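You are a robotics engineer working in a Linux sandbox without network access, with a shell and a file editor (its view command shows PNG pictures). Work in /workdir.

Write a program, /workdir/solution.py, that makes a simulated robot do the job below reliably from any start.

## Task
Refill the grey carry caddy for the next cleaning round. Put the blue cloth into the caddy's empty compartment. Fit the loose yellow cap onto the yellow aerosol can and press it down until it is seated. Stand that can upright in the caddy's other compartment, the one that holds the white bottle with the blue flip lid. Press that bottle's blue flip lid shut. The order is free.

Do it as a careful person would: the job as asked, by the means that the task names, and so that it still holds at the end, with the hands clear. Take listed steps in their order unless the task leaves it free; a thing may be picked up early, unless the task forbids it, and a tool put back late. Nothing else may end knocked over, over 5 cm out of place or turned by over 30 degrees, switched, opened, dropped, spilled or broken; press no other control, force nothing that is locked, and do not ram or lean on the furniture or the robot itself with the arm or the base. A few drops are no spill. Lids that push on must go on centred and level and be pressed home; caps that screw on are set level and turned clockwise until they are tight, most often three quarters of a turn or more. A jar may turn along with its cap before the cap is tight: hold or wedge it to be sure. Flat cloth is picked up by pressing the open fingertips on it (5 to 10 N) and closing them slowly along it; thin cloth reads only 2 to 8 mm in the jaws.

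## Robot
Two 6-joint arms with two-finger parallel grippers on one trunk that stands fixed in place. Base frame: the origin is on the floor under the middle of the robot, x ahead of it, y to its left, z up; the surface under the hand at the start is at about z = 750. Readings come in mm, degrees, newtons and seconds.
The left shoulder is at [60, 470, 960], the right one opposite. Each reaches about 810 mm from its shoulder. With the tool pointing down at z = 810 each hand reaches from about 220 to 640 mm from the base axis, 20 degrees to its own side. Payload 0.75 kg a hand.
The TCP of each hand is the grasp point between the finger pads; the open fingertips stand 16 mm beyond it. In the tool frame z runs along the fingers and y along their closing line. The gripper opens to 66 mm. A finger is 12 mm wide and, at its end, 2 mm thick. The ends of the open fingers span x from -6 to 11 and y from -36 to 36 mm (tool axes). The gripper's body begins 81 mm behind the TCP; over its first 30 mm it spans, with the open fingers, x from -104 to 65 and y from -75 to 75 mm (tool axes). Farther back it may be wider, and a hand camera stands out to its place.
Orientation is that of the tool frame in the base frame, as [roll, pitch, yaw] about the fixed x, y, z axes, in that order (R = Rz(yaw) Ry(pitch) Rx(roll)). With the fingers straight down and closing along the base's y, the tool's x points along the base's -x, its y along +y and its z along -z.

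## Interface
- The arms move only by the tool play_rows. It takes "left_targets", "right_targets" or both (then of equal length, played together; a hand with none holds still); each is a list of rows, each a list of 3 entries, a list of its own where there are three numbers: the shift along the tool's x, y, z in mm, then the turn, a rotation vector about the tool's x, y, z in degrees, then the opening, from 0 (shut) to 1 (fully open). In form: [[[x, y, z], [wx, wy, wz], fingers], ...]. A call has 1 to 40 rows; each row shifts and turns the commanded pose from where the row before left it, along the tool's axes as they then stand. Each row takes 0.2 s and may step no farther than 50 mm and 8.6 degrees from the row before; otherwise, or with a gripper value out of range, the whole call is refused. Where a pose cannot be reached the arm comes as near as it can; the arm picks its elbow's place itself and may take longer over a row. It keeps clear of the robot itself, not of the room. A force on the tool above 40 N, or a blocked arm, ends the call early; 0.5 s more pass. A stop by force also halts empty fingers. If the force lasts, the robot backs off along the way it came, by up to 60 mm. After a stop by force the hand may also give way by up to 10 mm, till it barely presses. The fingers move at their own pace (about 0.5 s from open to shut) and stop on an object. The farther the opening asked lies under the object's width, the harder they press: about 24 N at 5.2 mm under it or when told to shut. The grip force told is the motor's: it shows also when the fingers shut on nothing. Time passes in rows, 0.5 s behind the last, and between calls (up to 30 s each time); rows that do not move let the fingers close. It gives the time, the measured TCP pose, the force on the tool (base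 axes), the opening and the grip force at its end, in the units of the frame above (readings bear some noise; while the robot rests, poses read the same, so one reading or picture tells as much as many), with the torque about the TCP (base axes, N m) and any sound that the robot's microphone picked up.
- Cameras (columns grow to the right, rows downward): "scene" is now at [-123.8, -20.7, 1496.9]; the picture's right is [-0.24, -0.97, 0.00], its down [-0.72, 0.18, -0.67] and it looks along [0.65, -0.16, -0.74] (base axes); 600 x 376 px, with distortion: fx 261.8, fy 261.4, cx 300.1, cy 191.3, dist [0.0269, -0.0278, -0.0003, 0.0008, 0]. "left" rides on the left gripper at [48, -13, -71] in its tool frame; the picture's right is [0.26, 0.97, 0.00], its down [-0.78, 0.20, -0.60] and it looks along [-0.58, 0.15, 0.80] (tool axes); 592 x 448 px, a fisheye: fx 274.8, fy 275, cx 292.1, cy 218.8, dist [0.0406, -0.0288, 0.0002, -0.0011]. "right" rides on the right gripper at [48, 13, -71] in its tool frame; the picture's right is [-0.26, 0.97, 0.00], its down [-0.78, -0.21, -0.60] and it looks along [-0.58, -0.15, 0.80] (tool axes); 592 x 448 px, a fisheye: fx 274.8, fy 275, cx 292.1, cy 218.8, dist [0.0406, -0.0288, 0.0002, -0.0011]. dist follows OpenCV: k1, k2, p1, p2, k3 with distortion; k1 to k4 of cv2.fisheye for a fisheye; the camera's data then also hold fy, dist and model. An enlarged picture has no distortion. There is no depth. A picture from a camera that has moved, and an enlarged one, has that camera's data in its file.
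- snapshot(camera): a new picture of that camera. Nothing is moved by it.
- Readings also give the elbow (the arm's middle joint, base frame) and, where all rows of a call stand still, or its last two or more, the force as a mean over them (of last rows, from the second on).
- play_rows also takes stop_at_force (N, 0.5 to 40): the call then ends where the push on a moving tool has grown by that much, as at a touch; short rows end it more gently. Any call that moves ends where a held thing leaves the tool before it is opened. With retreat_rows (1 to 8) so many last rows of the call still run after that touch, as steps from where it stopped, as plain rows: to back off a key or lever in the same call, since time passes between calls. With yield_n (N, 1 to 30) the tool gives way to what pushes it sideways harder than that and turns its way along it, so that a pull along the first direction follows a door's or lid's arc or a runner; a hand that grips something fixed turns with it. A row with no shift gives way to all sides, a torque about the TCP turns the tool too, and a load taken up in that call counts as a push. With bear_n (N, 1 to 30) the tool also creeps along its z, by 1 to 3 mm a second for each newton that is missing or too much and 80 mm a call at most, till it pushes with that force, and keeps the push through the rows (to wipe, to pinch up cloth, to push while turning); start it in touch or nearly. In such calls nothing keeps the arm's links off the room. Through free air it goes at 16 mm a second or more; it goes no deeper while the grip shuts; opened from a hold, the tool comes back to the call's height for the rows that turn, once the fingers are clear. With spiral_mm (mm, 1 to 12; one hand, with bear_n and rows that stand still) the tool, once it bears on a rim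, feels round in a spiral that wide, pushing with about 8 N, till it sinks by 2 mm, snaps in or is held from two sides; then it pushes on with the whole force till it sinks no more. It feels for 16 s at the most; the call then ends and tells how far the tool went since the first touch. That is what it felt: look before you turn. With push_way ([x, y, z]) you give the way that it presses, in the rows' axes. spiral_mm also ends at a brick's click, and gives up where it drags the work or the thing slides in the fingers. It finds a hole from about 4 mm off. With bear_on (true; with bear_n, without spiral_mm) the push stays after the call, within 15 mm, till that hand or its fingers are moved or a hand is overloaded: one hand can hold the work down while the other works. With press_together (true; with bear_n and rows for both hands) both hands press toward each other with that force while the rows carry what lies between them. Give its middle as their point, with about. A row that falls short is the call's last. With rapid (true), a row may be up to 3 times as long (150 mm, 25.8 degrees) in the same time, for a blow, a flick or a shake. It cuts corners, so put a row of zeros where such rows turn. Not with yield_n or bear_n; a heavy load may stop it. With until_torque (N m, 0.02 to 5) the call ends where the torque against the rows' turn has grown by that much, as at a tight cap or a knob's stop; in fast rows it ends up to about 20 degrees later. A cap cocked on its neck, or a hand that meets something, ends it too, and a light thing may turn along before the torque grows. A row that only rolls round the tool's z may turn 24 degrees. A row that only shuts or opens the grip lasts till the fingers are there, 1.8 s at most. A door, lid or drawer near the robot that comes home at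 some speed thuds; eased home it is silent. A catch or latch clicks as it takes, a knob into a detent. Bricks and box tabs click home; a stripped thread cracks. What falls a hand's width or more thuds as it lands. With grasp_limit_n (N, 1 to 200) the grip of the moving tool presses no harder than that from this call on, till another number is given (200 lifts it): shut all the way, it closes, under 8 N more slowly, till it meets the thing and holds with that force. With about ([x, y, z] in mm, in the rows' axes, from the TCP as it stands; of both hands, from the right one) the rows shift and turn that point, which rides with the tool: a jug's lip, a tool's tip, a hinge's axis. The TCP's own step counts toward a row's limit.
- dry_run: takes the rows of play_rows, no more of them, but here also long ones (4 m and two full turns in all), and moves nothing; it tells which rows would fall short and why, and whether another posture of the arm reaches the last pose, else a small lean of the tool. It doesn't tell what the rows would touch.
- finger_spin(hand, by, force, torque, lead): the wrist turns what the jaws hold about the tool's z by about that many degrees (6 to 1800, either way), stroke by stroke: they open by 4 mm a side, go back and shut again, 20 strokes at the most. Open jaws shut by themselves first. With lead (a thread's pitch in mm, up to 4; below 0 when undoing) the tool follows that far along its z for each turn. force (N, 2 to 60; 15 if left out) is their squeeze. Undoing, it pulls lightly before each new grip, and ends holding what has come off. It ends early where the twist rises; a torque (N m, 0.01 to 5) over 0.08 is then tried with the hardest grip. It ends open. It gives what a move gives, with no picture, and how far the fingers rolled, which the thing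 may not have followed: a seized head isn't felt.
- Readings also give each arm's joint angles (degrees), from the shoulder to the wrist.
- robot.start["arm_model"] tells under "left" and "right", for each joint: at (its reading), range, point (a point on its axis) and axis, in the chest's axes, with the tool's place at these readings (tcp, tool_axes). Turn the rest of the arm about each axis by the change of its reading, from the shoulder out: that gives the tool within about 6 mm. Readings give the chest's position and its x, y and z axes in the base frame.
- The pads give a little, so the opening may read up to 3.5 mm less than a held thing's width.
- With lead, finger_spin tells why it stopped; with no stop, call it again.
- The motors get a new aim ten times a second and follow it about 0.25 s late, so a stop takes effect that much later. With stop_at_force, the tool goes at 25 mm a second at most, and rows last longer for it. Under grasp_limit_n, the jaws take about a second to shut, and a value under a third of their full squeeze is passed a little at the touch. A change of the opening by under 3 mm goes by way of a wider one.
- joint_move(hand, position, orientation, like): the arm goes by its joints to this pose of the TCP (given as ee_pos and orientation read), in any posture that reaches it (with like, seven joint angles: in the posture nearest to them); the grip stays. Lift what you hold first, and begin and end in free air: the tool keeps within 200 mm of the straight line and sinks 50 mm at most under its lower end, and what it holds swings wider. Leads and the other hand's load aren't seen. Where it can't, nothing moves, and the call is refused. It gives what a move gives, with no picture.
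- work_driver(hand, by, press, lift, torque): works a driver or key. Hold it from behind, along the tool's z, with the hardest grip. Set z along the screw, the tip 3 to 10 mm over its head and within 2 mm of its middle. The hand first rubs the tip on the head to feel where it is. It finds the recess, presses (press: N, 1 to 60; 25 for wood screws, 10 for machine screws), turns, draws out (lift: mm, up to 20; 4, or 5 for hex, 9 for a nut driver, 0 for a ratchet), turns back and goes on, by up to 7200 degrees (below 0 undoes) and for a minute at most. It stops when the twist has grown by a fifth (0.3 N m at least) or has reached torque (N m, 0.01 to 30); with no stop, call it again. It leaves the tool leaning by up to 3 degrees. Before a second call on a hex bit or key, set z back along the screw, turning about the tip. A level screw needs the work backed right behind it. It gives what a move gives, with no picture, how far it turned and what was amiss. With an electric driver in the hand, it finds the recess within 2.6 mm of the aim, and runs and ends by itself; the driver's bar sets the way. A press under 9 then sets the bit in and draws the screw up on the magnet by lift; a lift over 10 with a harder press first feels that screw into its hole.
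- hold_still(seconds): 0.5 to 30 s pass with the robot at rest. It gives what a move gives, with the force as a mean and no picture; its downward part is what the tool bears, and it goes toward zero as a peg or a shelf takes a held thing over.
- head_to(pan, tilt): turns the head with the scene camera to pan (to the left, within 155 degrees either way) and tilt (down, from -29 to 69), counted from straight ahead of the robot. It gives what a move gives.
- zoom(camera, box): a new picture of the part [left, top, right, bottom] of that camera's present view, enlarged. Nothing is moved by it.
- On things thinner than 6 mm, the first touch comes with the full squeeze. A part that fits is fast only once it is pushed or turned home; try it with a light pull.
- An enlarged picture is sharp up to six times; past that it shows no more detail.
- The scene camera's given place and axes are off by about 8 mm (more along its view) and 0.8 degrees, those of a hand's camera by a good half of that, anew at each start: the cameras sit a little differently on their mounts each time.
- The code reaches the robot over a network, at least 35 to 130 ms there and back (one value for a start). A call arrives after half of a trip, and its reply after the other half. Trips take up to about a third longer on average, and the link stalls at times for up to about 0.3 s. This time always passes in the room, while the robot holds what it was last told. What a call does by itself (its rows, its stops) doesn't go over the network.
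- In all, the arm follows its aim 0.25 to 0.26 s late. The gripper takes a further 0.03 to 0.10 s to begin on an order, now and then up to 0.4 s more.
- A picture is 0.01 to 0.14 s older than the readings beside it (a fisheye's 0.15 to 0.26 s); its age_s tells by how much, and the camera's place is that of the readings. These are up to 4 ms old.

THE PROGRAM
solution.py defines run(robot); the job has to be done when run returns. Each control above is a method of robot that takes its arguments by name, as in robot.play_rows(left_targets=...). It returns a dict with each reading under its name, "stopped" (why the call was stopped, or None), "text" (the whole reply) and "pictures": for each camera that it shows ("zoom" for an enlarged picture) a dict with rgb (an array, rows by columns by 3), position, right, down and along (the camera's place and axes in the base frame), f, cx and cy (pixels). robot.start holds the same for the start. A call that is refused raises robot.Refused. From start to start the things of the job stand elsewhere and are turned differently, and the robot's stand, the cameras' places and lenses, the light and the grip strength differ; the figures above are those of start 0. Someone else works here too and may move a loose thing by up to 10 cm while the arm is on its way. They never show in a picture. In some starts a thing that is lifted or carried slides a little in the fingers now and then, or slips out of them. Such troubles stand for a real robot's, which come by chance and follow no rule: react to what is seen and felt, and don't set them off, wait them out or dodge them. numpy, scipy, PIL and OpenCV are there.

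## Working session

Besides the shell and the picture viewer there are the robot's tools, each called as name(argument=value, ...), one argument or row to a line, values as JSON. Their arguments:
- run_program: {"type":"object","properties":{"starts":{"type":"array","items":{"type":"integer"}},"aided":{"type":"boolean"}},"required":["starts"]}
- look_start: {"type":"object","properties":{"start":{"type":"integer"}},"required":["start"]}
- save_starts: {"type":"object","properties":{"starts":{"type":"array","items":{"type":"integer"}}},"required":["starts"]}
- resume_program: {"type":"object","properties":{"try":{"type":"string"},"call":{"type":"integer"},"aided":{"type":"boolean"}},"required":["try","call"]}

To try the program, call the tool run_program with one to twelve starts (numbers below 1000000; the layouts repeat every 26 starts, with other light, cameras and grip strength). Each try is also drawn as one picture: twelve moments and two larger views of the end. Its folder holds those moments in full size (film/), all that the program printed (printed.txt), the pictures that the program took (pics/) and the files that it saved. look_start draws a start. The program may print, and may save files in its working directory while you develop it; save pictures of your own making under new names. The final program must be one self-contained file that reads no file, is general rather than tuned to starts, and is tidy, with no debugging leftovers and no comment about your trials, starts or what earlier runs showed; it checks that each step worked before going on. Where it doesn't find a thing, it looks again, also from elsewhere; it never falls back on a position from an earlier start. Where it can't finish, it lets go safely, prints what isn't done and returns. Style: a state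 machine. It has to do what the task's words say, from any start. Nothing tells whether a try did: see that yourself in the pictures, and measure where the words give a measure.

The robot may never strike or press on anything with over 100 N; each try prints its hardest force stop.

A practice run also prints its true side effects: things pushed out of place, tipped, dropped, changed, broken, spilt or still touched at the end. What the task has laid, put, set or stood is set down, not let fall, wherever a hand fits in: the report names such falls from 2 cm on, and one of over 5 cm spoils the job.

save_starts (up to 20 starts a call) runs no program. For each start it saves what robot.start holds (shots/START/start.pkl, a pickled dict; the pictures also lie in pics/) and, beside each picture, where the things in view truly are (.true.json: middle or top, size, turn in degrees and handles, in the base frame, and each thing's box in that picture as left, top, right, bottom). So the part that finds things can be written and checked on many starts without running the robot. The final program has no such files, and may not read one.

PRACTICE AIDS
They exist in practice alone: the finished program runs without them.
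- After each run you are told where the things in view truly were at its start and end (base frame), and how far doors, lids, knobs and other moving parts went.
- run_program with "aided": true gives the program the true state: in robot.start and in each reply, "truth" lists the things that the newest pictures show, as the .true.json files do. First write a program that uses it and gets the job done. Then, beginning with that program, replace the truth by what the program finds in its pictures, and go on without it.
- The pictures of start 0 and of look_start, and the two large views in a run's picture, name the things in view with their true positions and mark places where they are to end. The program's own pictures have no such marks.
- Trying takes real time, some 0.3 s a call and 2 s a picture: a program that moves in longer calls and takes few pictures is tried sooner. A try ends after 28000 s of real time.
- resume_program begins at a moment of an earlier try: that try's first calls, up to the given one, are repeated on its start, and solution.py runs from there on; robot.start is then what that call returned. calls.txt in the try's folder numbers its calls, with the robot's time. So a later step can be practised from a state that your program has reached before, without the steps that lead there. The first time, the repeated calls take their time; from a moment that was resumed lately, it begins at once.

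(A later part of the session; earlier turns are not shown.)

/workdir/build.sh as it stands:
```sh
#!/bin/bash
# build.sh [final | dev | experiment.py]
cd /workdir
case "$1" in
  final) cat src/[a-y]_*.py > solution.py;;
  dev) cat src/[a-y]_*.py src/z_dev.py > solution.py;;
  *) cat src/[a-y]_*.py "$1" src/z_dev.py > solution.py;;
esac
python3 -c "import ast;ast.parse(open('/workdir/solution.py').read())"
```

```bash
cd /workdir && cat src/z_dev.py exp7.py exp8.py; ls tools; cat tools/dev.py tools/ed.py tools/mont.py tools/brief.py tools/fits.py
```

```text
# ---- development hooks
import pickle as _pk, traceback as _tb
_LOG = []
np.set_printoptions(suppress=True, linewidth=200, precision=1)
_call = Link.call
_OUT = open('log.txt', 'w')
_print = print
def print(*a):
    _print(*a, file=_OUT); _OUT.flush()
    if str(a[0]).startswith(('Setback', 'Not done')): _print(*a)
def _logged_call(self, name, **a):
    r = _call(self, name, **a)
    self.n = getattr(self, 'n', 0) + 1
    if 'truth' in r:
        old = self.__dict__.setdefault('known', {})
        for t in (r['truth']['things'] if isinstance(r['truth'], dict) else r['truth']):
            if t['name'] in ('cleaning cloth', 'carry caddy', 'furniture polish can', 'lid', 'cream cleaner') and 'centre' in t and (t['name'] != 'lid' or max(t['size']) > 50):
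                c = vec(*t['centre'])
                if norm(c - old.get(t['name'], 0 * c)) > 2: print('         TRUE', t['name'], c, 'tilt', t.get('tilt', 0)); old[t['name']] = c
    if name == 'play_rows':
        h = 'left' if 'left_targets' in a else 'right'
        known = ('time', 'left_', 'right_', 'chest', 'head', 'left j', 'right j')
        extra = [l for l in r['text'].split('\n') if not l.startswith(known)]
        print('   #%d %.0fs %s%d' % (self.n, r['time'], h[0], len(a[h + '_targets'])), r[h + '_ee_pos'], np.round(r[h + '_orientation']).astype(int), 'F', np.round(r[h + '_contact_force']).astype(int), 'g', r[h + '_finger_gap'], {k: v for k, v in a.items() if 'targets' not in k} or '', ('!! ' + str(extra)) if extra else '')
    return r
Link.call = _logged_call
def _keep(views, model, f, pose, tag):
    name = getattr(model, '__qualname__', '?').split('.')[0].replace('_model', '')
    print('      fit%d %s %s' % (len(_LOG), tag, name), f.pose.p, 'tilt', turn_vector(f.pose.R), 'sup %.2f vis %.2f' % (f.support, f.visible), 'moved', f.pose.p - pose.p)
    ims = []
    for v in views:
        if not hasattr(v, '_saved'):
            v._saved = dict(rgb=np.clip(v.rgb, 0, 255).astype(np.uint8), lens=dict(v.lens.__dict__), blind=v.blind)
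        eye = f.pose.local(v.pose.p); o = Outline(eye, model(eye)); off, st, seen, px = find_edges(v, f.pose, o, 1.5)
        ims.append(dict(view=v._saved, pose=(v.pose.p, v.pose.R), uv=v.project(f.pose.place(o.points)).astype(np.float32), ok=(np.abs(off) < np.maximum(.7, 1.6 * px)) & (st > .096), seen=seen))
    _LOG.append(dict(name=name, views=ims, start=(pose.p, pose.R), fit=(f.pose.p, f.pose.R), support=f.support, visible=f.visible))
_polished, _ranked, _refine = polished, ranked_fits, refine
def polished(view, model, guess, spread):
    f = _polished(view, model, guess, spread); _keep([view], model, f, guess, 'close'); return f
def ranked_fits(view, model, guesses, spread):
    fs = _ranked(view, model, guesses, spread)
    if fs: _keep([view], model, fs[0], fs[0].pose, 'wide')
    return fs
def refine(views, model, pose, *a, **k):
    f = _refine(views, model, pose, *a, **k)
    if len(views) > 1: _keep(views, model, f, pose, 'calib')
    return f
_choose = choose
def choose(options, rate, cost):
    o = _choose(options, rate, cost); print('   chose', np.array(o), 'merit %.1f' % rate(*o)); return o
def _traced(name):
    f = getattr(Job, name)
    def g(self, *a):
        print('== %s %.0fs' % (name, self.link.state['time']))
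        r = f(self, *a)
        if name.startswith('check_'): print('   ->', getattr(r, '__name__', r), {k: getattr(getattr(self, k), 'p', None) for k in ('caddy', 'top', 'can', 'cap')}, self.lid_angle)
        return r
    g.__name__ = name; setattr(Job, name, g)
for _n in 'survey recover give_up check_lid check_cloth check_can shut_lid pick_cloth stow_cloth pick_cap bring_cap fit_cap press_cap pick_can stand_can'.split(): _traced(_n)
_see = Job.see_cloth
def _see2(self, camera):
    a, b = _see(self, camera); print('      cloth in', len(a), 'out', len(b), b.min(0) if len(b) else '', b.max(0) if len(b) else ''); return a, b
Job.see_cloth = _see2
_plan = Job.plan_can
def _plan2(self, held):
    r = _plan(self, held); print('      plan_can tilt %.0f' % angle_between(held.axis, -UP), 'merit %.1f' % r[0], r[1:]); return r
Job.plan_can = _plan2
_run = run
def run(robot):
    try:
        _run(robot)
    except Exception:
        print(_tb.format_exc()); _print(_tb.format_exc()[-600:])
    finally:
        _pk.dump(_LOG, open('fits.pkl', 'wb'))
_linit = Link.__init__
def _linit2(self, robot):
    st = robot.start
    if 'arm_model' not in st or len(st.get('pictures', {})) < 3:
        st = dict(robot.hold_still(seconds=0.5)); st['pictures'] = {c: robot.snapshot(camera=c)['pictures'][c] for c in ('scene', 'left', 'right')}
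        st['arm_model'] = _pk.load(open('/workdir/shots/0/start.pkl', 'rb'))['arm_model'] if 'arm_model' not in robot.start else robot.start['arm_model']
        robot.start = st
    _linit(self, robot)
Link.__init__ = _linit2
def run(robot):
    """drop the cap from the carrying height, again and again while it lands upright"""
    J = Job(robot)
    for h in (J.right, J.left): h.park()
    J.caddy = J.find_caddy()
    for n in range(3):
        try:
            if J.check_can().__name__ != 'pick_cap': break
            J.pick_cap()
        except Setback as e:
            _print(e); break
        hand = J.left
        rows = [[[0, 0, 0], [0, 0, 0], 0.0]] + [[(hand.read.R.T @ vec(-12, 12, 0)).tolist(), [0, 0, 0], o] for o in (0, 0, 1, 1, 1)]
        hand.opening = 1.0; hand.play(rows); hand.rebase(); hand.held = hand.way_back = hand.camera.load = None
        J.link.call('hold_still', seconds=3)
        hand.park()
        r = J.link.call('snapshot', camera='scene')
        T = [t for t in r['truth'] if t['name'] == 'lid' and max(t['size']) > 50]
        _print(J.link.n, T, J.link.sounds[-2:])
        if not T or T[0].get('tilt', 0) > 10: break
def run(robot):
    import types
    J = Job(robot)
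    r = J.link.call('snapshot', camera='scene')
    v = J.scene.view(r['pictures']['scene'])
    pts, rgb, seen = level_map(v, vec(370, 300, 777), 0, 150, 130, 3.0)
    y = cv2.blur(yellowness(rgb) * seen, (13, 13)); c = pts[np.unravel_index(np.argmax(y), y.shape)]
    _print(c)
    J.scene.close(box_corners(c, 60, 60, 40))
    h = J.left
    for az, tilt, d in ((-30, 10, 260), (-30, 10, 130), (-30, 45, 130), (-110, 45, 130)):
        R = tool_axes(az, tilt)
        h.swing(hand_at(c, R, vec(-60 if d > 200 else 0, 0, d)))
        h.camera.close(box_corners(c, 50, 50, 40))
brief.py
dev.py
ed.py
fits.py
leans.py
lib0.py
meas1.py
mont.py
seq.py
servo.py
sumup.py
t1.py
t10.py
t11.py
t12.py
t13.py
t14.py
t15.py
t16.py
t2.py
t3.py
t4.py
t5.py
t6.py
t7.py
t8.py
t9.py
truecam.py
unwrap.py
import pickle,sys,json,glob,time
sys.path.insert(0,'/workdir/tools')
from mont import mont
for f in sorted(glob.glob('/workdir/src/[a-y]_*.py')): exec(compile(open(f).read(),f,'exec'))
np.set_printoptions(suppress=True,linewidth=200,precision=2)
def draw(view,items,gain=1.3,reach=1.5):
    im=np.ascontiguousarray(np.clip(view.rgb*gain,0,255).astype(np.uint8))
    im[view.usable==0]=im[view.usable==0]//2+np.array([40,0,0],np.uint8)
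    for model,pose in items:
        eye=pose.local(view.pose.p); o=Outline(eye,model(eye))
        off,st,seen,px=find_edges(view,pose,o,reach)
        for (u,v),a,s,k,p in zip(view.project(pose.place(o.points)),off,st,seen,px):
            ok=abs(a)<max(.7,1.6*p) and s>.096
            if abs(u)<5000 and abs(v)<5000: cv2.circle(im,(int(u*16),int(v*16)),24,(0,255,0) if ok and k else (255,0,0) if k else (0,100,255),-1,cv2.LINE_AA,4)
    return im
def search(view,model,pose,radius,step,width):
    g=level_grid(radius,step); s=outline_scores(view,model,pose,g,width); return pose.shifted(g[np.argmax(s)]),s.max()
def toolpose(r,h): return Pose(r[h+'_ee_pos'],Rotation.from_euler('xyz',r[h+'_orientation'],degrees=True).as_matrix())
def bundle(groups,shape,sig,reaches=(4,3,2,1.5,1,1),psig=(20,20,20,5,5,5),verbose=True):
    """groups: list of dict(views, pose (world->group frame, fitted), items(shape)->[(model,localpose)])"""
    names=list(shape); th=np.array([shape[k] for k in names],float); th0=th.copy(); S=np.array([sig[k] for k in names])
    G=len(groups); n=len(th)
    for reach in reaches:
        J=[];O=[];W=[];N=[]
        for gi,g in enumerate(groups):
            for v in g['views']:
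                for k,(model,lp) in enumerate(g['items'](dict(zip(names,th)),v)):
                    pose=g['pose']@lp; eye=pose.local(v.pose.p); o=Outline(eye,model(eye))
                    off,st,seen,px=find_edges(v,pose,o,reach)
                    P=pose.place(o.points); A=o.across@pose.R.T
                    j=np.zeros((len(P),n+6*G)); j[:,n+6*gi:n+6*gi+6]=np.hstack([A,np.radians(np.cross(P-g['pose'].p,A))])
                    for a in range(n):
                        for d in (1e-3,-1e-3):
                            t2=th.copy(); t2[a]+=d
                            m2,lp2=g['items'](dict(zip(names,t2)),v)[k]; p2=g['pose']@lp2; o2=Outline(p2.local(v.pose.p),m2(p2.local(v.pose.p)))
                            if len(o2.points)==len(P): j[:,a]=np.sum((p2.place(o2.points)-P)*A,1)/d; break
                    J.append(j);O.append(off);W.append(np.clip(st/.12-.3,0,1)*seen);N.append(np.maximum(.8*px,.1))
        J,O,W,N=map(np.concatenate,(J,O,W,N))
        K=np.r_[1/S**2,np.tile(1/np.array(psig)**2,G)]; dr=np.r_[th-th0,np.zeros(6*G)]; mv=np.zeros(n+6*G)
        for wd in (1.2,.9,.7,.5,.5):
            e=(O-J@mv)/np.maximum(wd*reach,2.5*N); w=W*np.maximum(1-e*e,0)**2/N**2
            H=(J.T*w)@J+np.diag(K); mv=np.linalg.solve(H,(J.T*w)@O-K*dr)
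        th+=mv[:n]
        for gi,g in enumerate(groups):
            m=mv[n+6*gi:n+6*gi+6]; g['pose']=Pose(g['pose'].p+m[:3],turn(m[3:])@g['pose'].R)
    if verbose: print({k:'%.3f+-%.2f'%(a,b) for k,a,b in zip(names,th,np.sqrt(np.diag(np.linalg.inv(H))))},'inl',np.mean(np.abs(O-J@mv)[W>0]<2*N[W>0]).round(2))
    return dict(zip(names,th))
MOUNT={h:Pose(vec(48,12.7*s,-71.2),pickle.load(open('/workdir/view/mount.pkl','rb'))[h][1]) for h,s in(('left',-1),('right',1))}
def calib(h,pics,gap=66):
    vs=[View(p) for p in pics]
    for v in vs: v.pose=MOUNT[h]
    g=np.array([(x,y,z) for x in range(-12,13) for y in range(-9,10) for z in range(-14,15,2)],float)
    sc=outline_scores(vs[0],fingers_model(gap),Pose((0,0,0)),g,1.)
    f=refine(vs,fingers_model(gap),Pose(g[np.argmax(sc)]),(6,6,6,.4,.4,.4),reaches=(3,2,1,1,.6),prior=Pose((0,0,0)))
    return f.pose.inverse()@MOUNT[h]
def handview(l,mount):
    h=l['cam']; v=View(l['pic']); v.tool=v.pose@MOUNT[h].inverse(); v.pose=v.tool@mount; v.blind=finger_shadows(mount,l['r'][h+'_finger_gap']); return v
def withq(q,f):
    def m(eye):
        globals().update(q); return f(eye)
    return m
def start(s):
    d=pickle.load(open(f'/workdir/shots/{s}/start.pkl','rb')); T={}
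    for c in ['scene','left','right']:
        for t in json.load(open(f'/workdir/shots/{s}/pics/000_{c}.true.json'))['things']:
            if t['name']=='lid' and t['size'][0]<50: continue
            T[t['name']]=t
    cad=vec(*T['carry caddy']['centre'][:2],750)
    return d,dict(caddy=cad,cap=cad+[-20,360,0],can=vec(*T['furniture polish can']['centre'][:2],750),cloth=vec(*T['cleaning cloth']['centre']),collar=vec(*T['cream cleaner']['centre'][:2],959.3))
_FITS={}
def logged(run,i):
    if run not in _FITS: _FITS[run]=pickle.load(open(sorted(glob.glob('/workdir/runs/%s*'%run))[-1]+'/fits.pkl','rb'))
    f=_FITS[run][i]; vs=[]
    for v in f['views']:
        w=View.__new__(View); w.lens=Lens.__new__(Lens); w.lens.__dict__.update(v['view']['lens']); w.rgb=v['view']['rgb'].astype(np.float32); w.blind=v['view']['blind']; w.pose=Pose(*v['pose'])
        w.usable=np.ones(w.rgb.shape[:2],np.uint8)
        if w.lens.model=='fisheye':
            r,c=np.indices(w.usable.shape); w.usable[np.hypot(c-w.lens.centre[0],r-w.lens.centre[1])>1.09*w.lens.focal[0]]=0
        vs.append(w)
    return vs,Pose(*f['start']),Pose(*f['fit'])
def unpack(d):
    w=View.__new__(View); w.__dict__.update(d); w.lens=Lens.__new__(Lens); w.lens.__dict__.update(d['lens']); w.pose=Pose(*d['pose']); w.rgb=d['rgb'].astype(np.float32); return w
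def sub(f,a,b,n=1):
    f='/workdir/src/'+f; s=open(f).read(); assert s.count(a)>=1,(f,a); open(f,'w').write(s.replace(a,b) if n==0 else s.replace(a,b,n))
def cut(f,a,b,new):
    """replace from marker a up to (not including) marker b"""
    f='/workdir/src/'+f; s=open(f).read(); i=s.index(a); j=s.index(b,i+1) if b else len(s); open(f,'w').write(s[:i]+new+s[j:])
import sys
from PIL import Image, ImageDraw
import os
def mont(files,out,cols=3,w=600,labels=None):
    ims=[Image.open(f).convert('RGB') if isinstance(f,str) else Image.fromarray(f) for f in files]
    ims=[i.resize((w,int(i.height*w/i.width))) if i.width!=w else i for i in ims]
    rows=[ims[i:i+cols] for i in range(0,len(ims),cols)]
    H=sum(max(i.height for i in r) for r in rows)
    W=Image.new('RGB',(w*min(cols,len(ims)),H)); y=0;k=0
    d=ImageDraw.Draw(W)
    for r in rows:
        for j,i in enumerate(r):
            W.paste(i,(j*w,y))
            t=labels[k] if labels else (os.path.basename(files[k]) if isinstance(files[k],str) else str(k))
            d.text((j*w+3,y+3),str(t),fill=(255,0,255));k+=1
        y+=max(i.height for i in r)
    W.save(out)
if __name__=='__main__':
    mont(sys.argv[4:],sys.argv[1],int(sys.argv[2]),int(sys.argv[3]))
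import sys,glob,re
for d in sorted(glob.glob('/workdir/runs/%s*'%sys.argv[1])):
    L=open(d+'/log.txt').read().split('\n'); st=''; out=[]; mx=0; sups={}
    for i,l in enumerate(L):
        if l.startswith('=='): st=l.split()[1]
        m=re.search(r'F \[(.*?)\]',l)
        if m: mx=max(mx,sum(float(v)**2 for v in m[1].split())**.5)
        if '!!' in l: out.append('%s:%s F%s'%(st,l.split('!! ')[1][2:-2][:150],m[1]))
        if l.startswith(('Setback','Not done','Traceback')): out.append(l)
        if 'TRUE carry' in l or 'TRUE cream' in l:
            if st not in('','survey'): out.append(st+':'+' '.join(l.split()[1:]))
        m=re.search(r'fit\d+ (close|calib) (\w+) .* sup ([\d.]+)',l)
        if m and not st.startswith(('check','survey')): sups[st[:9]+'/'+m[2]]=min(sups.get(st[:9]+'/'+m[2],1),float(m[3]))
    print(d.split('/')[-1],'maxF %.0f'%mx,'|',' | '.join(out))
    print('     low:',{k:v for k,v in sups.items() if v<0.66})
import sys,pickle,glob,cv2,numpy as np
sys.path.insert(0,'/workdir/tools')
from mont import mont
d=sorted(glob.glob('/workdir/runs/%s*'%sys.argv[1]))[-1]; L=pickle.load(open(d+'/fits.pkl','rb')); ims=[];lab=[]
for i in map(int,sys.argv[2:]):
    f=L[i]
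    for v in f['views'][-1:]:
        im=np.ascontiguousarray(np.clip(v['view']['rgb']*1.3,0,255).astype(np.uint8))
        for (u,w),ok,k in zip(v['uv'],v['ok'],v['seen']):
            if abs(u)<5000 and abs(w)<5000: cv2.circle(im,(int(u*16),int(w*16)),26,(0,255,0) if ok and k else (255,0,0) if k else (0,100,255),-1,cv2.LINE_AA,4)
        ims.append(im); lab.append('%d %s %.2f'%(i,f['name'],f['support']))
mont(ims,'/workdir/view/a.png',4,400,lab)
```

```bash
cd /workdir && ./build.sh dev && python3 tools/mont.py view/a.png 5 360 runs/024_start0/pics/0{48,50,52,55,58}_zoom.png runs/025_start13/pics/0{82,84,86,89,92}_zoom.png
```

```text
(no output)
```

View /workdir/view/a.png

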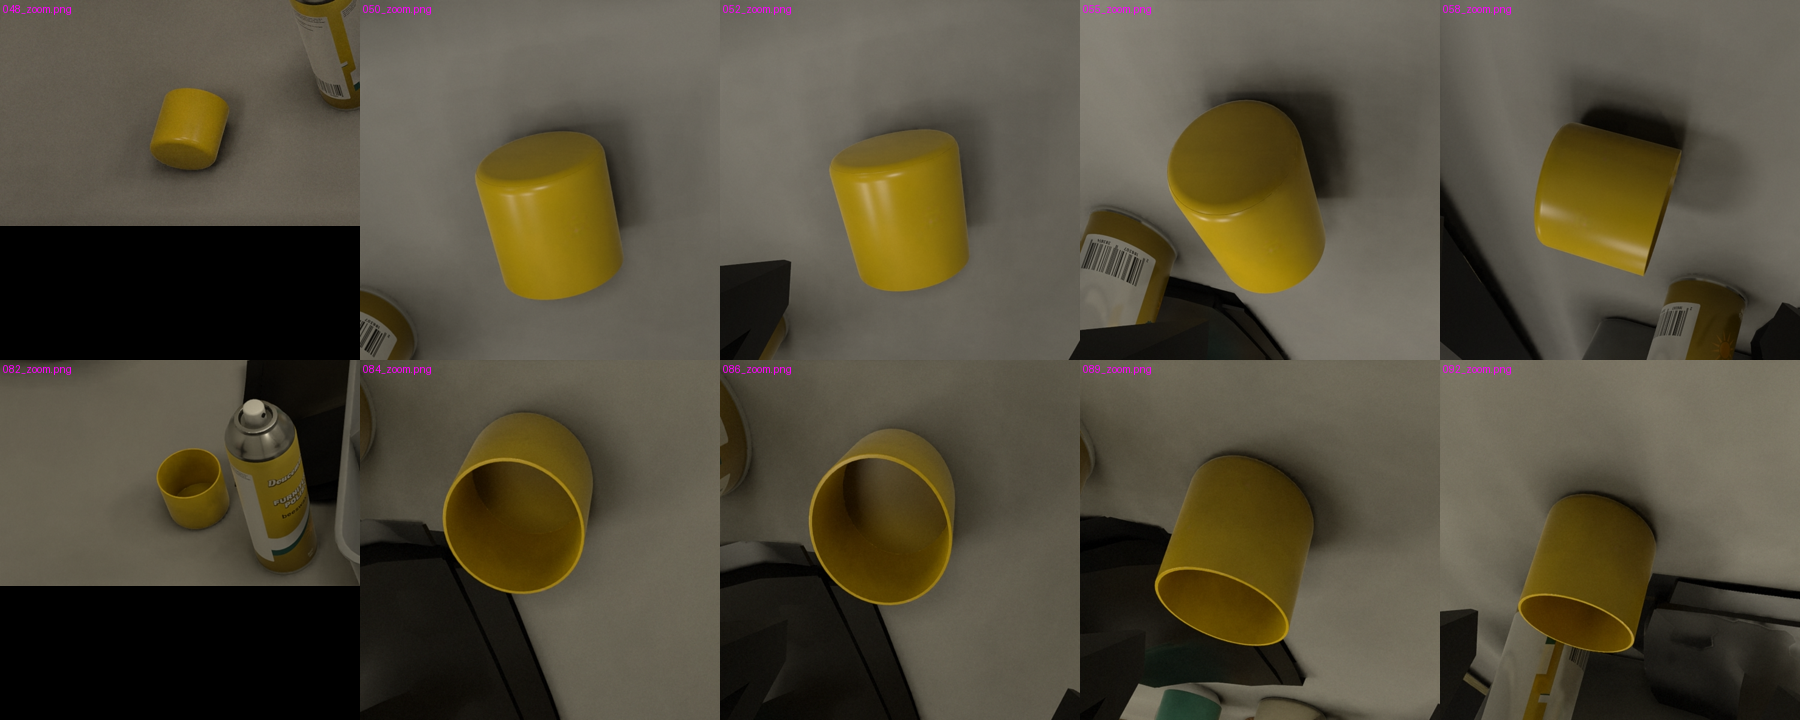

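run_program(
  starts=[57,58,59,60,61,62,63,64,65,66,67,68],
  aided=true,
)

```text
start 57: the program ran to its end; ended at 259 s after 183 calls; force stops 0; side effects: none; picture: runs/026_start57/film.png
truly, at the start (base frame, mm): cleaning cloth middle [320.0, -452.0, 753.0], its own corners [[182.0, -332.0, 753.0], [199.0, -588.0, 753.0], [457.0, -572.0, 754.0], [440.0, -315.0, 755.0]], 100% lying open; caddy top [331.0, -90.0, 755.0], turned -90.0 degrees; furniture polish can middle [265.0, 304.0, 847.0], turned 174.0 degrees; cream cleaner flip lid middle [482.0, -201.0, 977.0], turned to 120.0 degrees (shut 0.0, open 150.0); carry caddy middle [390.0, -90.0, 856.0], turned -90.0 degrees; cream cleaner middle [448.0, -200.0, 857.0], turned -90.0 degrees; lid middle [370.0, 270.0, 776.0], turned -90.0 degrees
truly, at the end (base frame, mm): cleaning cloth middle [319.0, -92.0, 789.0], its own corners [[306.0, -129.0, 758.0], [334.0, -174.0, 758.0], [382.0, -44.0, 758.0], [281.0, -46.0, 760.0]], 20% lying open; caddy top [332.0, -90.0, 754.0], turned -90.0 degrees; furniture polish can middle [459.0, 28.0, 852.0], turned 169.0 degrees; cream cleaner flip lid middle [448.0, -201.0, 964.0], turned to -0.0 degrees (shut 0.0, open 150.0)
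truly, parts that move: cream cleaner flip lid turns from 0 (shut) to 150 (open) degrees: 120 at the start, -0 to 120 on the way, -0 at the end; spray bottle trigger turns from 0 (shut) to 20 (open) degrees: -0 at the start, -0 to -0 on the way, -0 at the end
Setback in pick_can: the capped can is not between the fingers.

start 58: the program ran to its end; ended at 215 s after 153 calls; force stops 0; side effects: none; picture: runs/026_start58/film.png
truly, at the start (base frame, mm): cleaning cloth middle [370.0, -502.0, 753.0], its own corners [[233.0, -382.0, 753.0], [250.0, -638.0, 753.0], [507.0, -622.0, 754.0], [490.0, -365.0, 755.0]], 100% lying open; caddy top [381.0, -140.0, 755.0], turned -90.0 degrees; furniture polish can middle [300.0, 248.0, 847.0], turned 119.0 degrees; cream cleaner flip lid middle [532.0, -251.0, 977.0], turned to 120.0 degrees (shut 0.0, open 150.0); cream cleaner middle [498.0, -250.0, 857.0], turned -90.0 degrees; carry caddy middle [440.0, -140.0, 856.0], turned -90.0 degrees; lid middle [420.0, 220.0, 776.0], turned -90.0 degrees
truly, at the end (base frame, mm): cleaning cloth middle [377.0, -156.0, 785.0], its own corners [[340.0, -208.0, 757.0], [401.0, -229.0, 758.0], [431.0, -96.0, 761.0], [382.0, -118.0, 757.0]], 20% lying open; furniture polish can middle [512.0, -26.0, 852.0], turned 130.0 degrees; cream cleaner flip lid middle [498.0, -251.0, 964.0], turned to -0.0 degrees (shut 0.0, open 150.0)
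truly, parts that move: cream cleaner flip lid turns from 0 (shut) to 150 (open) degrees: 120 at the start, -0 to 120 on the way, -0 at the end; spray bottle trigger turns from 0 (shut) to 20 (open) degrees: -0 at the start, -0 to -0 on the way, -0 at the end

start 59: the program ran to its end; ended at 238 s after 162 calls; force stops 0; side effects: none; picture: runs/026_start59/film.png
truly, at the start (base frame, mm): cleaning cloth middle [320.0, -452.0, 753.0], its own corners [[182.0, -332.0, 753.0], [199.0, -588.0, 753.0], [457.0, -572.0, 754.0], [440.0, -315.0, 755.0]], 100% lying open; caddy top [331.0, -90.0, 755.0], turned -90.0 degrees; furniture polish can middle [282.0, 311.0, 847.0], turned 121.0 degrees; cream cleaner flip lid middle [482.0, -201.0, 977.0], turned to 120.0 degrees (shut 0.0, open 150.0); carry caddy middle [390.0, -90.0, 856.0], turned -90.0 degrees; cream cleaner middle [448.0, -200.0, 857.0], turned -90.0 degrees; lid middle [370.0, 270.0, 776.0], turned -90.0 degrees; spare bin bag middle [508.0, 125.0, 761.0]
truly, at the end (base frame, mm): cleaning cloth middle [328.0, -83.0, 785.0], its own corners [[294.0, -149.0, 757.0], [348.0, -162.0, 757.0], [356.0, -56.0, 758.0], [294.0, -75.0, 757.0]], 21% lying open; caddy top [332.0, -90.0, 755.0], turned -90.0 degrees; furniture polish can middle [462.0, 27.0, 853.0], turned 117.0 degrees; caddy top [449.0, -90.0, 755.0], turned -90.0 degrees; cream cleaner flip lid middle [448.0, -201.0, 965.0], turned to -0.0 degrees (shut 0.0, open 150.0)
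truly, parts that move: cream cleaner flip lid turns from 0 (shut) to 150 (open) degrees: 120 at the start, -0 to 120 on the way, -0 at the end; spray bottle trigger turns from 0 (shut) to 20 (open) degrees: -0 at the start, -0 to -0 on the way, -0 at the end

start 60: the program ran to its end; ended at 211 s after 151 calls; force stops 0; side effects: none; picture: runs/026_start60/film.png
truly, at the start (base frame, mm): cleaning cloth middle [370.0, -452.0, 753.0], its own corners [[233.0, -332.0, 753.0], [250.0, -588.0, 753.0], [507.0, -572.0, 754.0], [490.0, -315.0, 755.0]], 100% lying open; caddy top [381.0, -90.0, 755.0], turned -90.0 degrees; furniture polish can middle [260.0, 201.0, 847.0], turned -56.0 degrees; cream cleaner flip lid middle [532.0, -201.0, 977.0], turned to 120.0 degrees (shut 0.0, open 150.0); cream cleaner middle [498.0, -200.0, 857.0], turned -90.0 degrees; carry caddy middle [440.0, -90.0, 856.0], turned -90.0 degrees; lid middle [420.0, 270.0, 776.0], turned -90.0 degrees
truly, at the end (base frame, mm): cleaning cloth middle [378.0, -127.0, 783.0], its own corners [[340.0, -187.0, 757.0], [406.0, -194.0, 757.0], [429.0, -94.0, 764.0], [358.0, -76.0, 760.0]], 22% lying open; caddy top [382.0, -90.0, 755.0], turned -90.0 degrees; furniture polish can middle [513.0, 19.0, 852.0], turned -45.0 degrees; cream cleaner flip lid middle [498.0, -201.0, 965.0], turned to -0.0 degrees (shut 0.0, open 150.0)
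truly, parts that move: cream cleaner flip lid turns from 0 (shut) to 150 (open) degrees: 120 at the start, -0 to 120 on the way, -0 at the end; spray bottle trigger turns from 0 (shut) to 20 (open) degrees: -0 at the start, -0 to -0 on the way, -0 at the end

start 61: the program ran to its end; ended at 281 s after 201 calls; force stops 1, the hardest at 40 N; side effects: none; picture: runs/026_start61/film.png
truly, at the start (base frame, mm): cleaning cloth middle [370.0, -502.0, 753.0], its own corners [[233.0, -382.0, 753.0], [250.0, -638.0, 753.0], [507.0, -622.0, 754.0], [490.0, -365.0, 755.0]], 100% lying open; caddy top [381.0, -140.0, 755.0], turned -90.0 degrees; furniture polish can middle [251.0, 243.0, 847.0], turned -81.0 degrees; cream cleaner flip lid middle [532.0, -251.0, 977.0], turned to 120.0 degrees (shut 0.0, open 150.0); carry caddy middle [440.0, -140.0, 856.0], turned -90.0 degrees; cream cleaner middle [498.0, -250.0, 857.0], turned -90.0 degrees
truly, at the end (base frame, mm): cleaning cloth middle [377.0, -140.0, 789.0], its own corners [[349.0, -239.0, 757.0], [431.0, -168.0, 765.0], [397.0, -119.0, 759.0], [344.0, -127.0, 757.0]], 21% lying open; caddy top [382.0, -140.0, 755.0], turned -90.0 degrees; furniture polish can middle [510.0, -23.0, 853.0], turned -52.0 degrees; cream cleaner flip lid middle [498.0, -251.0, 965.0], turned to -0.0 degrees (shut 0.0, open 150.0)
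truly, parts that move: cream cleaner flip lid turns from 0 (shut) to 150 (open) degrees: 120 at the start, -0 to 120 on the way, -0 at the end; spray bottle trigger turns from 0 (shut) to 20 (open) degrees: -0 at the start, -0 to -0 on the way, -0 at the end
Setback in stand_can: the can was not seen in the fingers.
Setback in recover: the left arm was stopped on its way down.

start 62: the program ran to its end; ended at 216 s after 164 calls; force stops 0; side effects: none; picture: runs/026_start62/film.png
truly, at the start (base frame, mm): cleaning cloth middle [370.0, -502.0, 753.0], its own corners [[232.0, -382.0, 753.0], [249.0, -638.0, 753.0], [507.0, -622.0, 754.0], [490.0, -365.0, 755.0]], 100% lying open; caddy top [381.0, -140.0, 755.0], turned -90.0 degrees; furniture polish can middle [338.0, 115.0, 847.0], turned 179.0 degrees; cream cleaner flip lid middle [532.0, -251.0, 977.0], turned to 120.0 degrees (shut 0.0, open 150.0); cream cleaner middle [498.0, -250.0, 857.0], turned -90.0 degrees; carry caddy middle [440.0, -140.0, 856.0], turned -90.0 degrees
truly, at the end (base frame, mm): cleaning cloth middle [382.0, -143.0, 789.0], its own corners [[354.0, -99.0, 765.0], [421.0, -191.0, 759.0], [397.0, -165.0, 757.0], [332.0, -96.0, 758.0]], 18% lying open; caddy top [382.0, -140.0, 755.0], turned -90.0 degrees; furniture polish can middle [504.0, -26.0, 852.0], turned -177.0 degrees; cream cleaner flip lid middle [498.0, -251.0, 965.0], turned to -0.0 degrees (shut 0.0, open 150.0)
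truly, parts that move: cream cleaner flip lid turns from 0 (shut) to 150 (open) degrees: 120 at the start, -0 to 120 on the way, -0 at the end; spray bottle trigger turns from 0 (shut) to 20 (open) degrees: -0 at the start, -0 to -0 on the way, -0 at the end

start 63: the program ran to its end; ended at 259 s after 184 calls; force stops 0; side effects: none; picture: runs/026_start63/film.png
truly, at the start (base frame, mm): cleaning cloth middle [370.0, -452.0, 753.0], its own corners [[233.0, -332.0, 753.0], [250.0, -588.0, 753.0], [507.0, -572.0, 754.0], [490.0, -315.0, 755.0]], 100% lying open; caddy top [381.0, -90.0, 755.0], turned -90.0 degrees; furniture polish can middle [260.0, 129.0, 847.0], turned -20.0 degrees; cream cleaner flip lid middle [532.0, -201.0, 977.0], turned to 120.0 degrees (shut 0.0, open 150.0); cream cleaner middle [498.0, -200.0, 857.0], turned -90.0 degrees; carry caddy middle [440.0, -90.0, 856.0], turned -90.0 degrees; lid middle [420.0, 270.0, 776.0], turned -90.0 degrees
truly, at the end (base frame, mm): cleaning cloth middle [384.0, -130.0, 788.0], its own corners [[331.0, -103.0, 761.0], [389.0, -185.0, 757.0], [418.0, -113.0, 757.0], [333.0, -58.0, 757.0]], 19% lying open; caddy top [382.0, -90.0, 755.0], turned -90.0 degrees; furniture polish can middle [513.0, 27.0, 852.0], turned -19.0 degrees; cream cleaner flip lid middle [498.0, -201.0, 965.0], turned to -0.0 degrees (shut 0.0, open 150.0)
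truly, parts that move: cream cleaner flip lid turns from 0 (shut) to 150 (open) degrees: 120 at the start, -0 to 120 on the way, -0 at the end; spray bottle trigger turns from 0 (shut) to 20 (open) degrees: -0 at the start, -0 to -0 on the way, -0 at the end
Setback in pick_can: the capped can is not between the fingers.

start 64: the program ran to its end; ended at 244 s after 160 calls; force stops 0; side effects: none; picture: runs/026_start64/film.png
truly, at the start (base frame, mm): cleaning cloth middle [320.0, -502.0, 753.0], its own corners [[183.0, -382.0, 753.0], [200.0, -638.0, 753.0], [457.0, -622.0, 754.0], [440.0, -365.0, 755.0]], 100% lying open; caddy top [331.0, -140.0, 755.0], turned -90.0 degrees; furniture polish can middle [281.0, 232.0, 847.0], turned -38.0 degrees; caddy top [448.0, -139.0, 755.0], turned -90.0 degrees; cream cleaner flip lid middle [482.0, -251.0, 977.0], turned to 120.0 degrees (shut 0.0, open 150.0); cream cleaner middle [448.0, -250.0, 857.0], turned -90.0 degrees; carry caddy middle [390.0, -140.0, 856.0], turned -90.0 degrees
truly, at the end (base frame, mm): cleaning cloth middle [331.0, -138.0, 785.0], its own corners [[323.0, -208.0, 757.0], [355.0, -199.0, 756.0], [337.0, -84.0, 761.0], [281.0, -124.0, 757.0]], 20% lying open; caddy top [332.0, -140.0, 754.0], turned -90.0 degrees; furniture polish can middle [462.0, -26.0, 852.0], turned -30.0 degrees; cream cleaner flip lid middle [448.0, -251.0, 964.0], turned to -0.0 degrees (shut 0.0, open 150.0); cream cleaner middle [449.0, -251.0, 857.0], turned -90.0 degrees
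truly, parts that move: cream cleaner flip lid turns from 0 (shut) to 150 (open) degrees: 120 at the start, -0 to 120 on the way, -0 at the end; spray bottle trigger turns from 0 (shut) to 20 (open) degrees: -0 at the start, -0 to -0 on the way, -0 at the end

start 65: the program ran to its end; ended at 242 s after 161 calls; force stops 0; side effects: none; picture: runs/026_start65/film.png
truly, at the start (base frame, mm): cleaning cloth middle [320.0, -452.0, 753.0], its own corners [[182.0, -332.0, 753.0], [199.0, -588.0, 753.0], [457.0, -572.0, 754.0], [440.0, -315.0, 755.0]], 100% lying open; caddy top [331.0, -90.0, 755.0], turned -90.0 degrees; furniture polish can middle [352.0, 148.0, 847.0], turned -29.0 degrees; cream cleaner flip lid middle [482.0, -201.0, 976.0], turned to 120.1 degrees (shut 0.0, open 150.0); cream cleaner middle [448.0, -200.0, 857.0], turned -90.0 degrees; carry caddy middle [390.0, -90.0, 856.0], turned -90.0 degrees; lid middle [370.0, 270.0, 776.0], turned -90.0 degrees
truly, at the end (base frame, mm): cleaning cloth middle [321.0, -95.0, 789.0], its own corners [[305.0, -112.0, 757.0], [369.0, -113.0, 757.0], [312.0, -57.0, 759.0], [281.0, -70.0, 766.0]], 20% lying open; caddy top [332.0, -90.0, 754.0], turned -90.0 degrees; furniture polish can middle [466.0, 28.0, 852.0], turned -42.0 degrees; cream cleaner flip lid middle [448.0, -201.0, 964.0], turned to -0.0 degrees (shut 0.0, open 150.0)
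truly, parts that move: cream cleaner flip lid turns from 0 (shut) to 150 (open) degrees: 120.1 at the start, -0 to 120.1 on the way, -0 at the end; spray bottle trigger turns from 0 (shut) to 20 (open) degrees: -0 at the start, -0 to -0 on the way, -0 at the end

start 66: the program ran to its end; ended at 228 s after 155 calls; force stops 0; side effects: none; picture: runs/026_start66/film.png
truly, at the start (base frame, mm): cleaning cloth middle [320.0, -402.0, 753.0], its own corners [[183.0, -282.0, 753.0], [200.0, -538.0, 753.0], [457.0, -522.0, 754.0], [440.0, -265.0, 755.0]], 100% lying open; caddy top [331.0, -40.0, 755.0], turned -90.0 degrees; furniture polish can middle [260.0, 230.0, 847.0], turned -84.0 degrees; cream cleaner flip lid middle [482.0, -151.0, 977.0], turned to 120.0 degrees (shut 0.0, open 150.0); carry caddy middle [390.0, -40.0, 856.0], turned -90.0 degrees; cream cleaner middle [448.0, -150.0, 857.0], turned -90.0 degrees; lid middle [370.0, 320.0, 776.0], turned -90.0 degrees
truly, at the end (base frame, mm): cleaning cloth middle [332.0, -98.0, 791.0], its own corners [[299.0, -112.0, 757.0], [323.0, -119.0, 757.0], [381.0, -43.0, 758.0], [286.0, -37.0, 762.0]], 19% lying open; caddy top [332.0, -40.0, 754.0], turned -90.0 degrees; furniture polish can middle [459.0, 76.0, 852.0], turned -89.0 degrees; cream cleaner flip lid middle [448.0, -151.0, 964.0], turned to -0.0 degrees (shut 0.0, open 150.0)
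truly, parts that move: cream cleaner flip lid turns from 0 (shut) to 150 (open) degrees: 120 at the start, -0 to 120 on the way, -0 at the end; spray bottle trigger turns from 0 (shut) to 20 (open) degrees: -0 at the start, -0 to -0 on the way, -0 at the end

start 67: the program ran to its end; ended at 220 s after 156 calls; force stops 0; side effects: none; picture: runs/026_start67/film.png
truly, at the start (base frame, mm): cleaning cloth middle [370.0, -402.0, 753.0], its own corners [[233.0, -282.0, 753.0], [250.0, -538.0, 753.0], [507.0, -522.0, 754.0], [490.0, -265.0, 755.0]], 100% lying open; caddy top [381.0, -40.0, 755.0], turned -90.0 degrees; furniture polish can middle [227.0, 172.0, 847.0], turned 98.0 degrees; cream cleaner flip lid middle [532.0, -151.0, 977.0], turned to 120.0 degrees (shut 0.0, open 150.0); cream cleaner middle [498.0, -150.0, 857.0], turned -90.0 degrees; carry caddy middle [440.0, -40.0, 856.0], turned -90.0 degrees
truly, at the end (base frame, mm): cleaning cloth middle [365.0, -102.0, 789.0], its own corners [[360.0, -143.0, 758.0], [393.0, -139.0, 758.0], [429.0, -88.0, 769.0], [318.0, -39.0, 857.0]], 20% lying open; furniture polish can middle [502.0, 77.0, 853.0], turned 108.0 degrees; cream cleaner flip lid middle [496.0, -151.0, 965.0], turned to -0.0 degrees (shut 0.0, open 150.0)
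truly, parts that move: cream cleaner flip lid turns from 0 (shut) to 150 (open) degrees: 120 at the start, -0 to 120 on the way, -0 at the end; spray bottle trigger turns from 0 (shut) to 20 (open) degrees: -0 at the start, -0 to -0 on the way, -0 at the end

start 68: the program ran to its end; ended at 215 s after 158 calls; force stops 0; side effects: none; picture: runs/026_start68/film.png
truly, at the start (base frame, mm): cleaning cloth middle [320.0, -452.0, 753.0], its own corners [[182.0, -332.0, 753.0], [199.0, -588.0, 753.0], [457.0, -572.0, 754.0], [440.0, -315.0, 755.0]], 100% lying open; caddy top [331.0, -90.0, 755.0], turned -90.0 degrees; furniture polish can middle [243.0, 262.0, 847.0], turned 156.0 degrees; cream cleaner flip lid middle [482.0, -201.0, 977.0], turned to 120.0 degrees (shut 0.0, open 150.0); cream cleaner middle [448.0, -200.0, 857.0], turned -90.0 degrees; carry caddy middle [390.0, -90.0, 856.0], turned -90.0 degrees; lid middle [370.0, 270.0, 776.0], turned -90.0 degrees
truly, at the end (base frame, mm): cleaning cloth middle [329.0, -104.0, 785.0], its own corners [[308.0, -194.0, 757.0], [370.0, -156.0, 759.0], [368.0, -129.0, 757.0], [345.0, -10.0, 761.0]], 24% lying open; caddy top [332.0, -90.0, 755.0], turned -90.0 degrees; furniture polish can middle [457.0, 25.0, 852.0], turned 167.0 degrees; cream cleaner flip lid middle [448.0, -201.0, 965.0], turned to -0.0 degrees (shut 0.0, open 150.0)
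truly, parts that move: cream cleaner flip lid turns from 0 (shut) to 150 (open) degrees: 120 at the start, -0 to 120 on the way, -0 at the end; spray bottle trigger turns from 0 (shut) to 20 (open) degrees: -0 at the start, -0 to -0 on the way, -0 at the end
```

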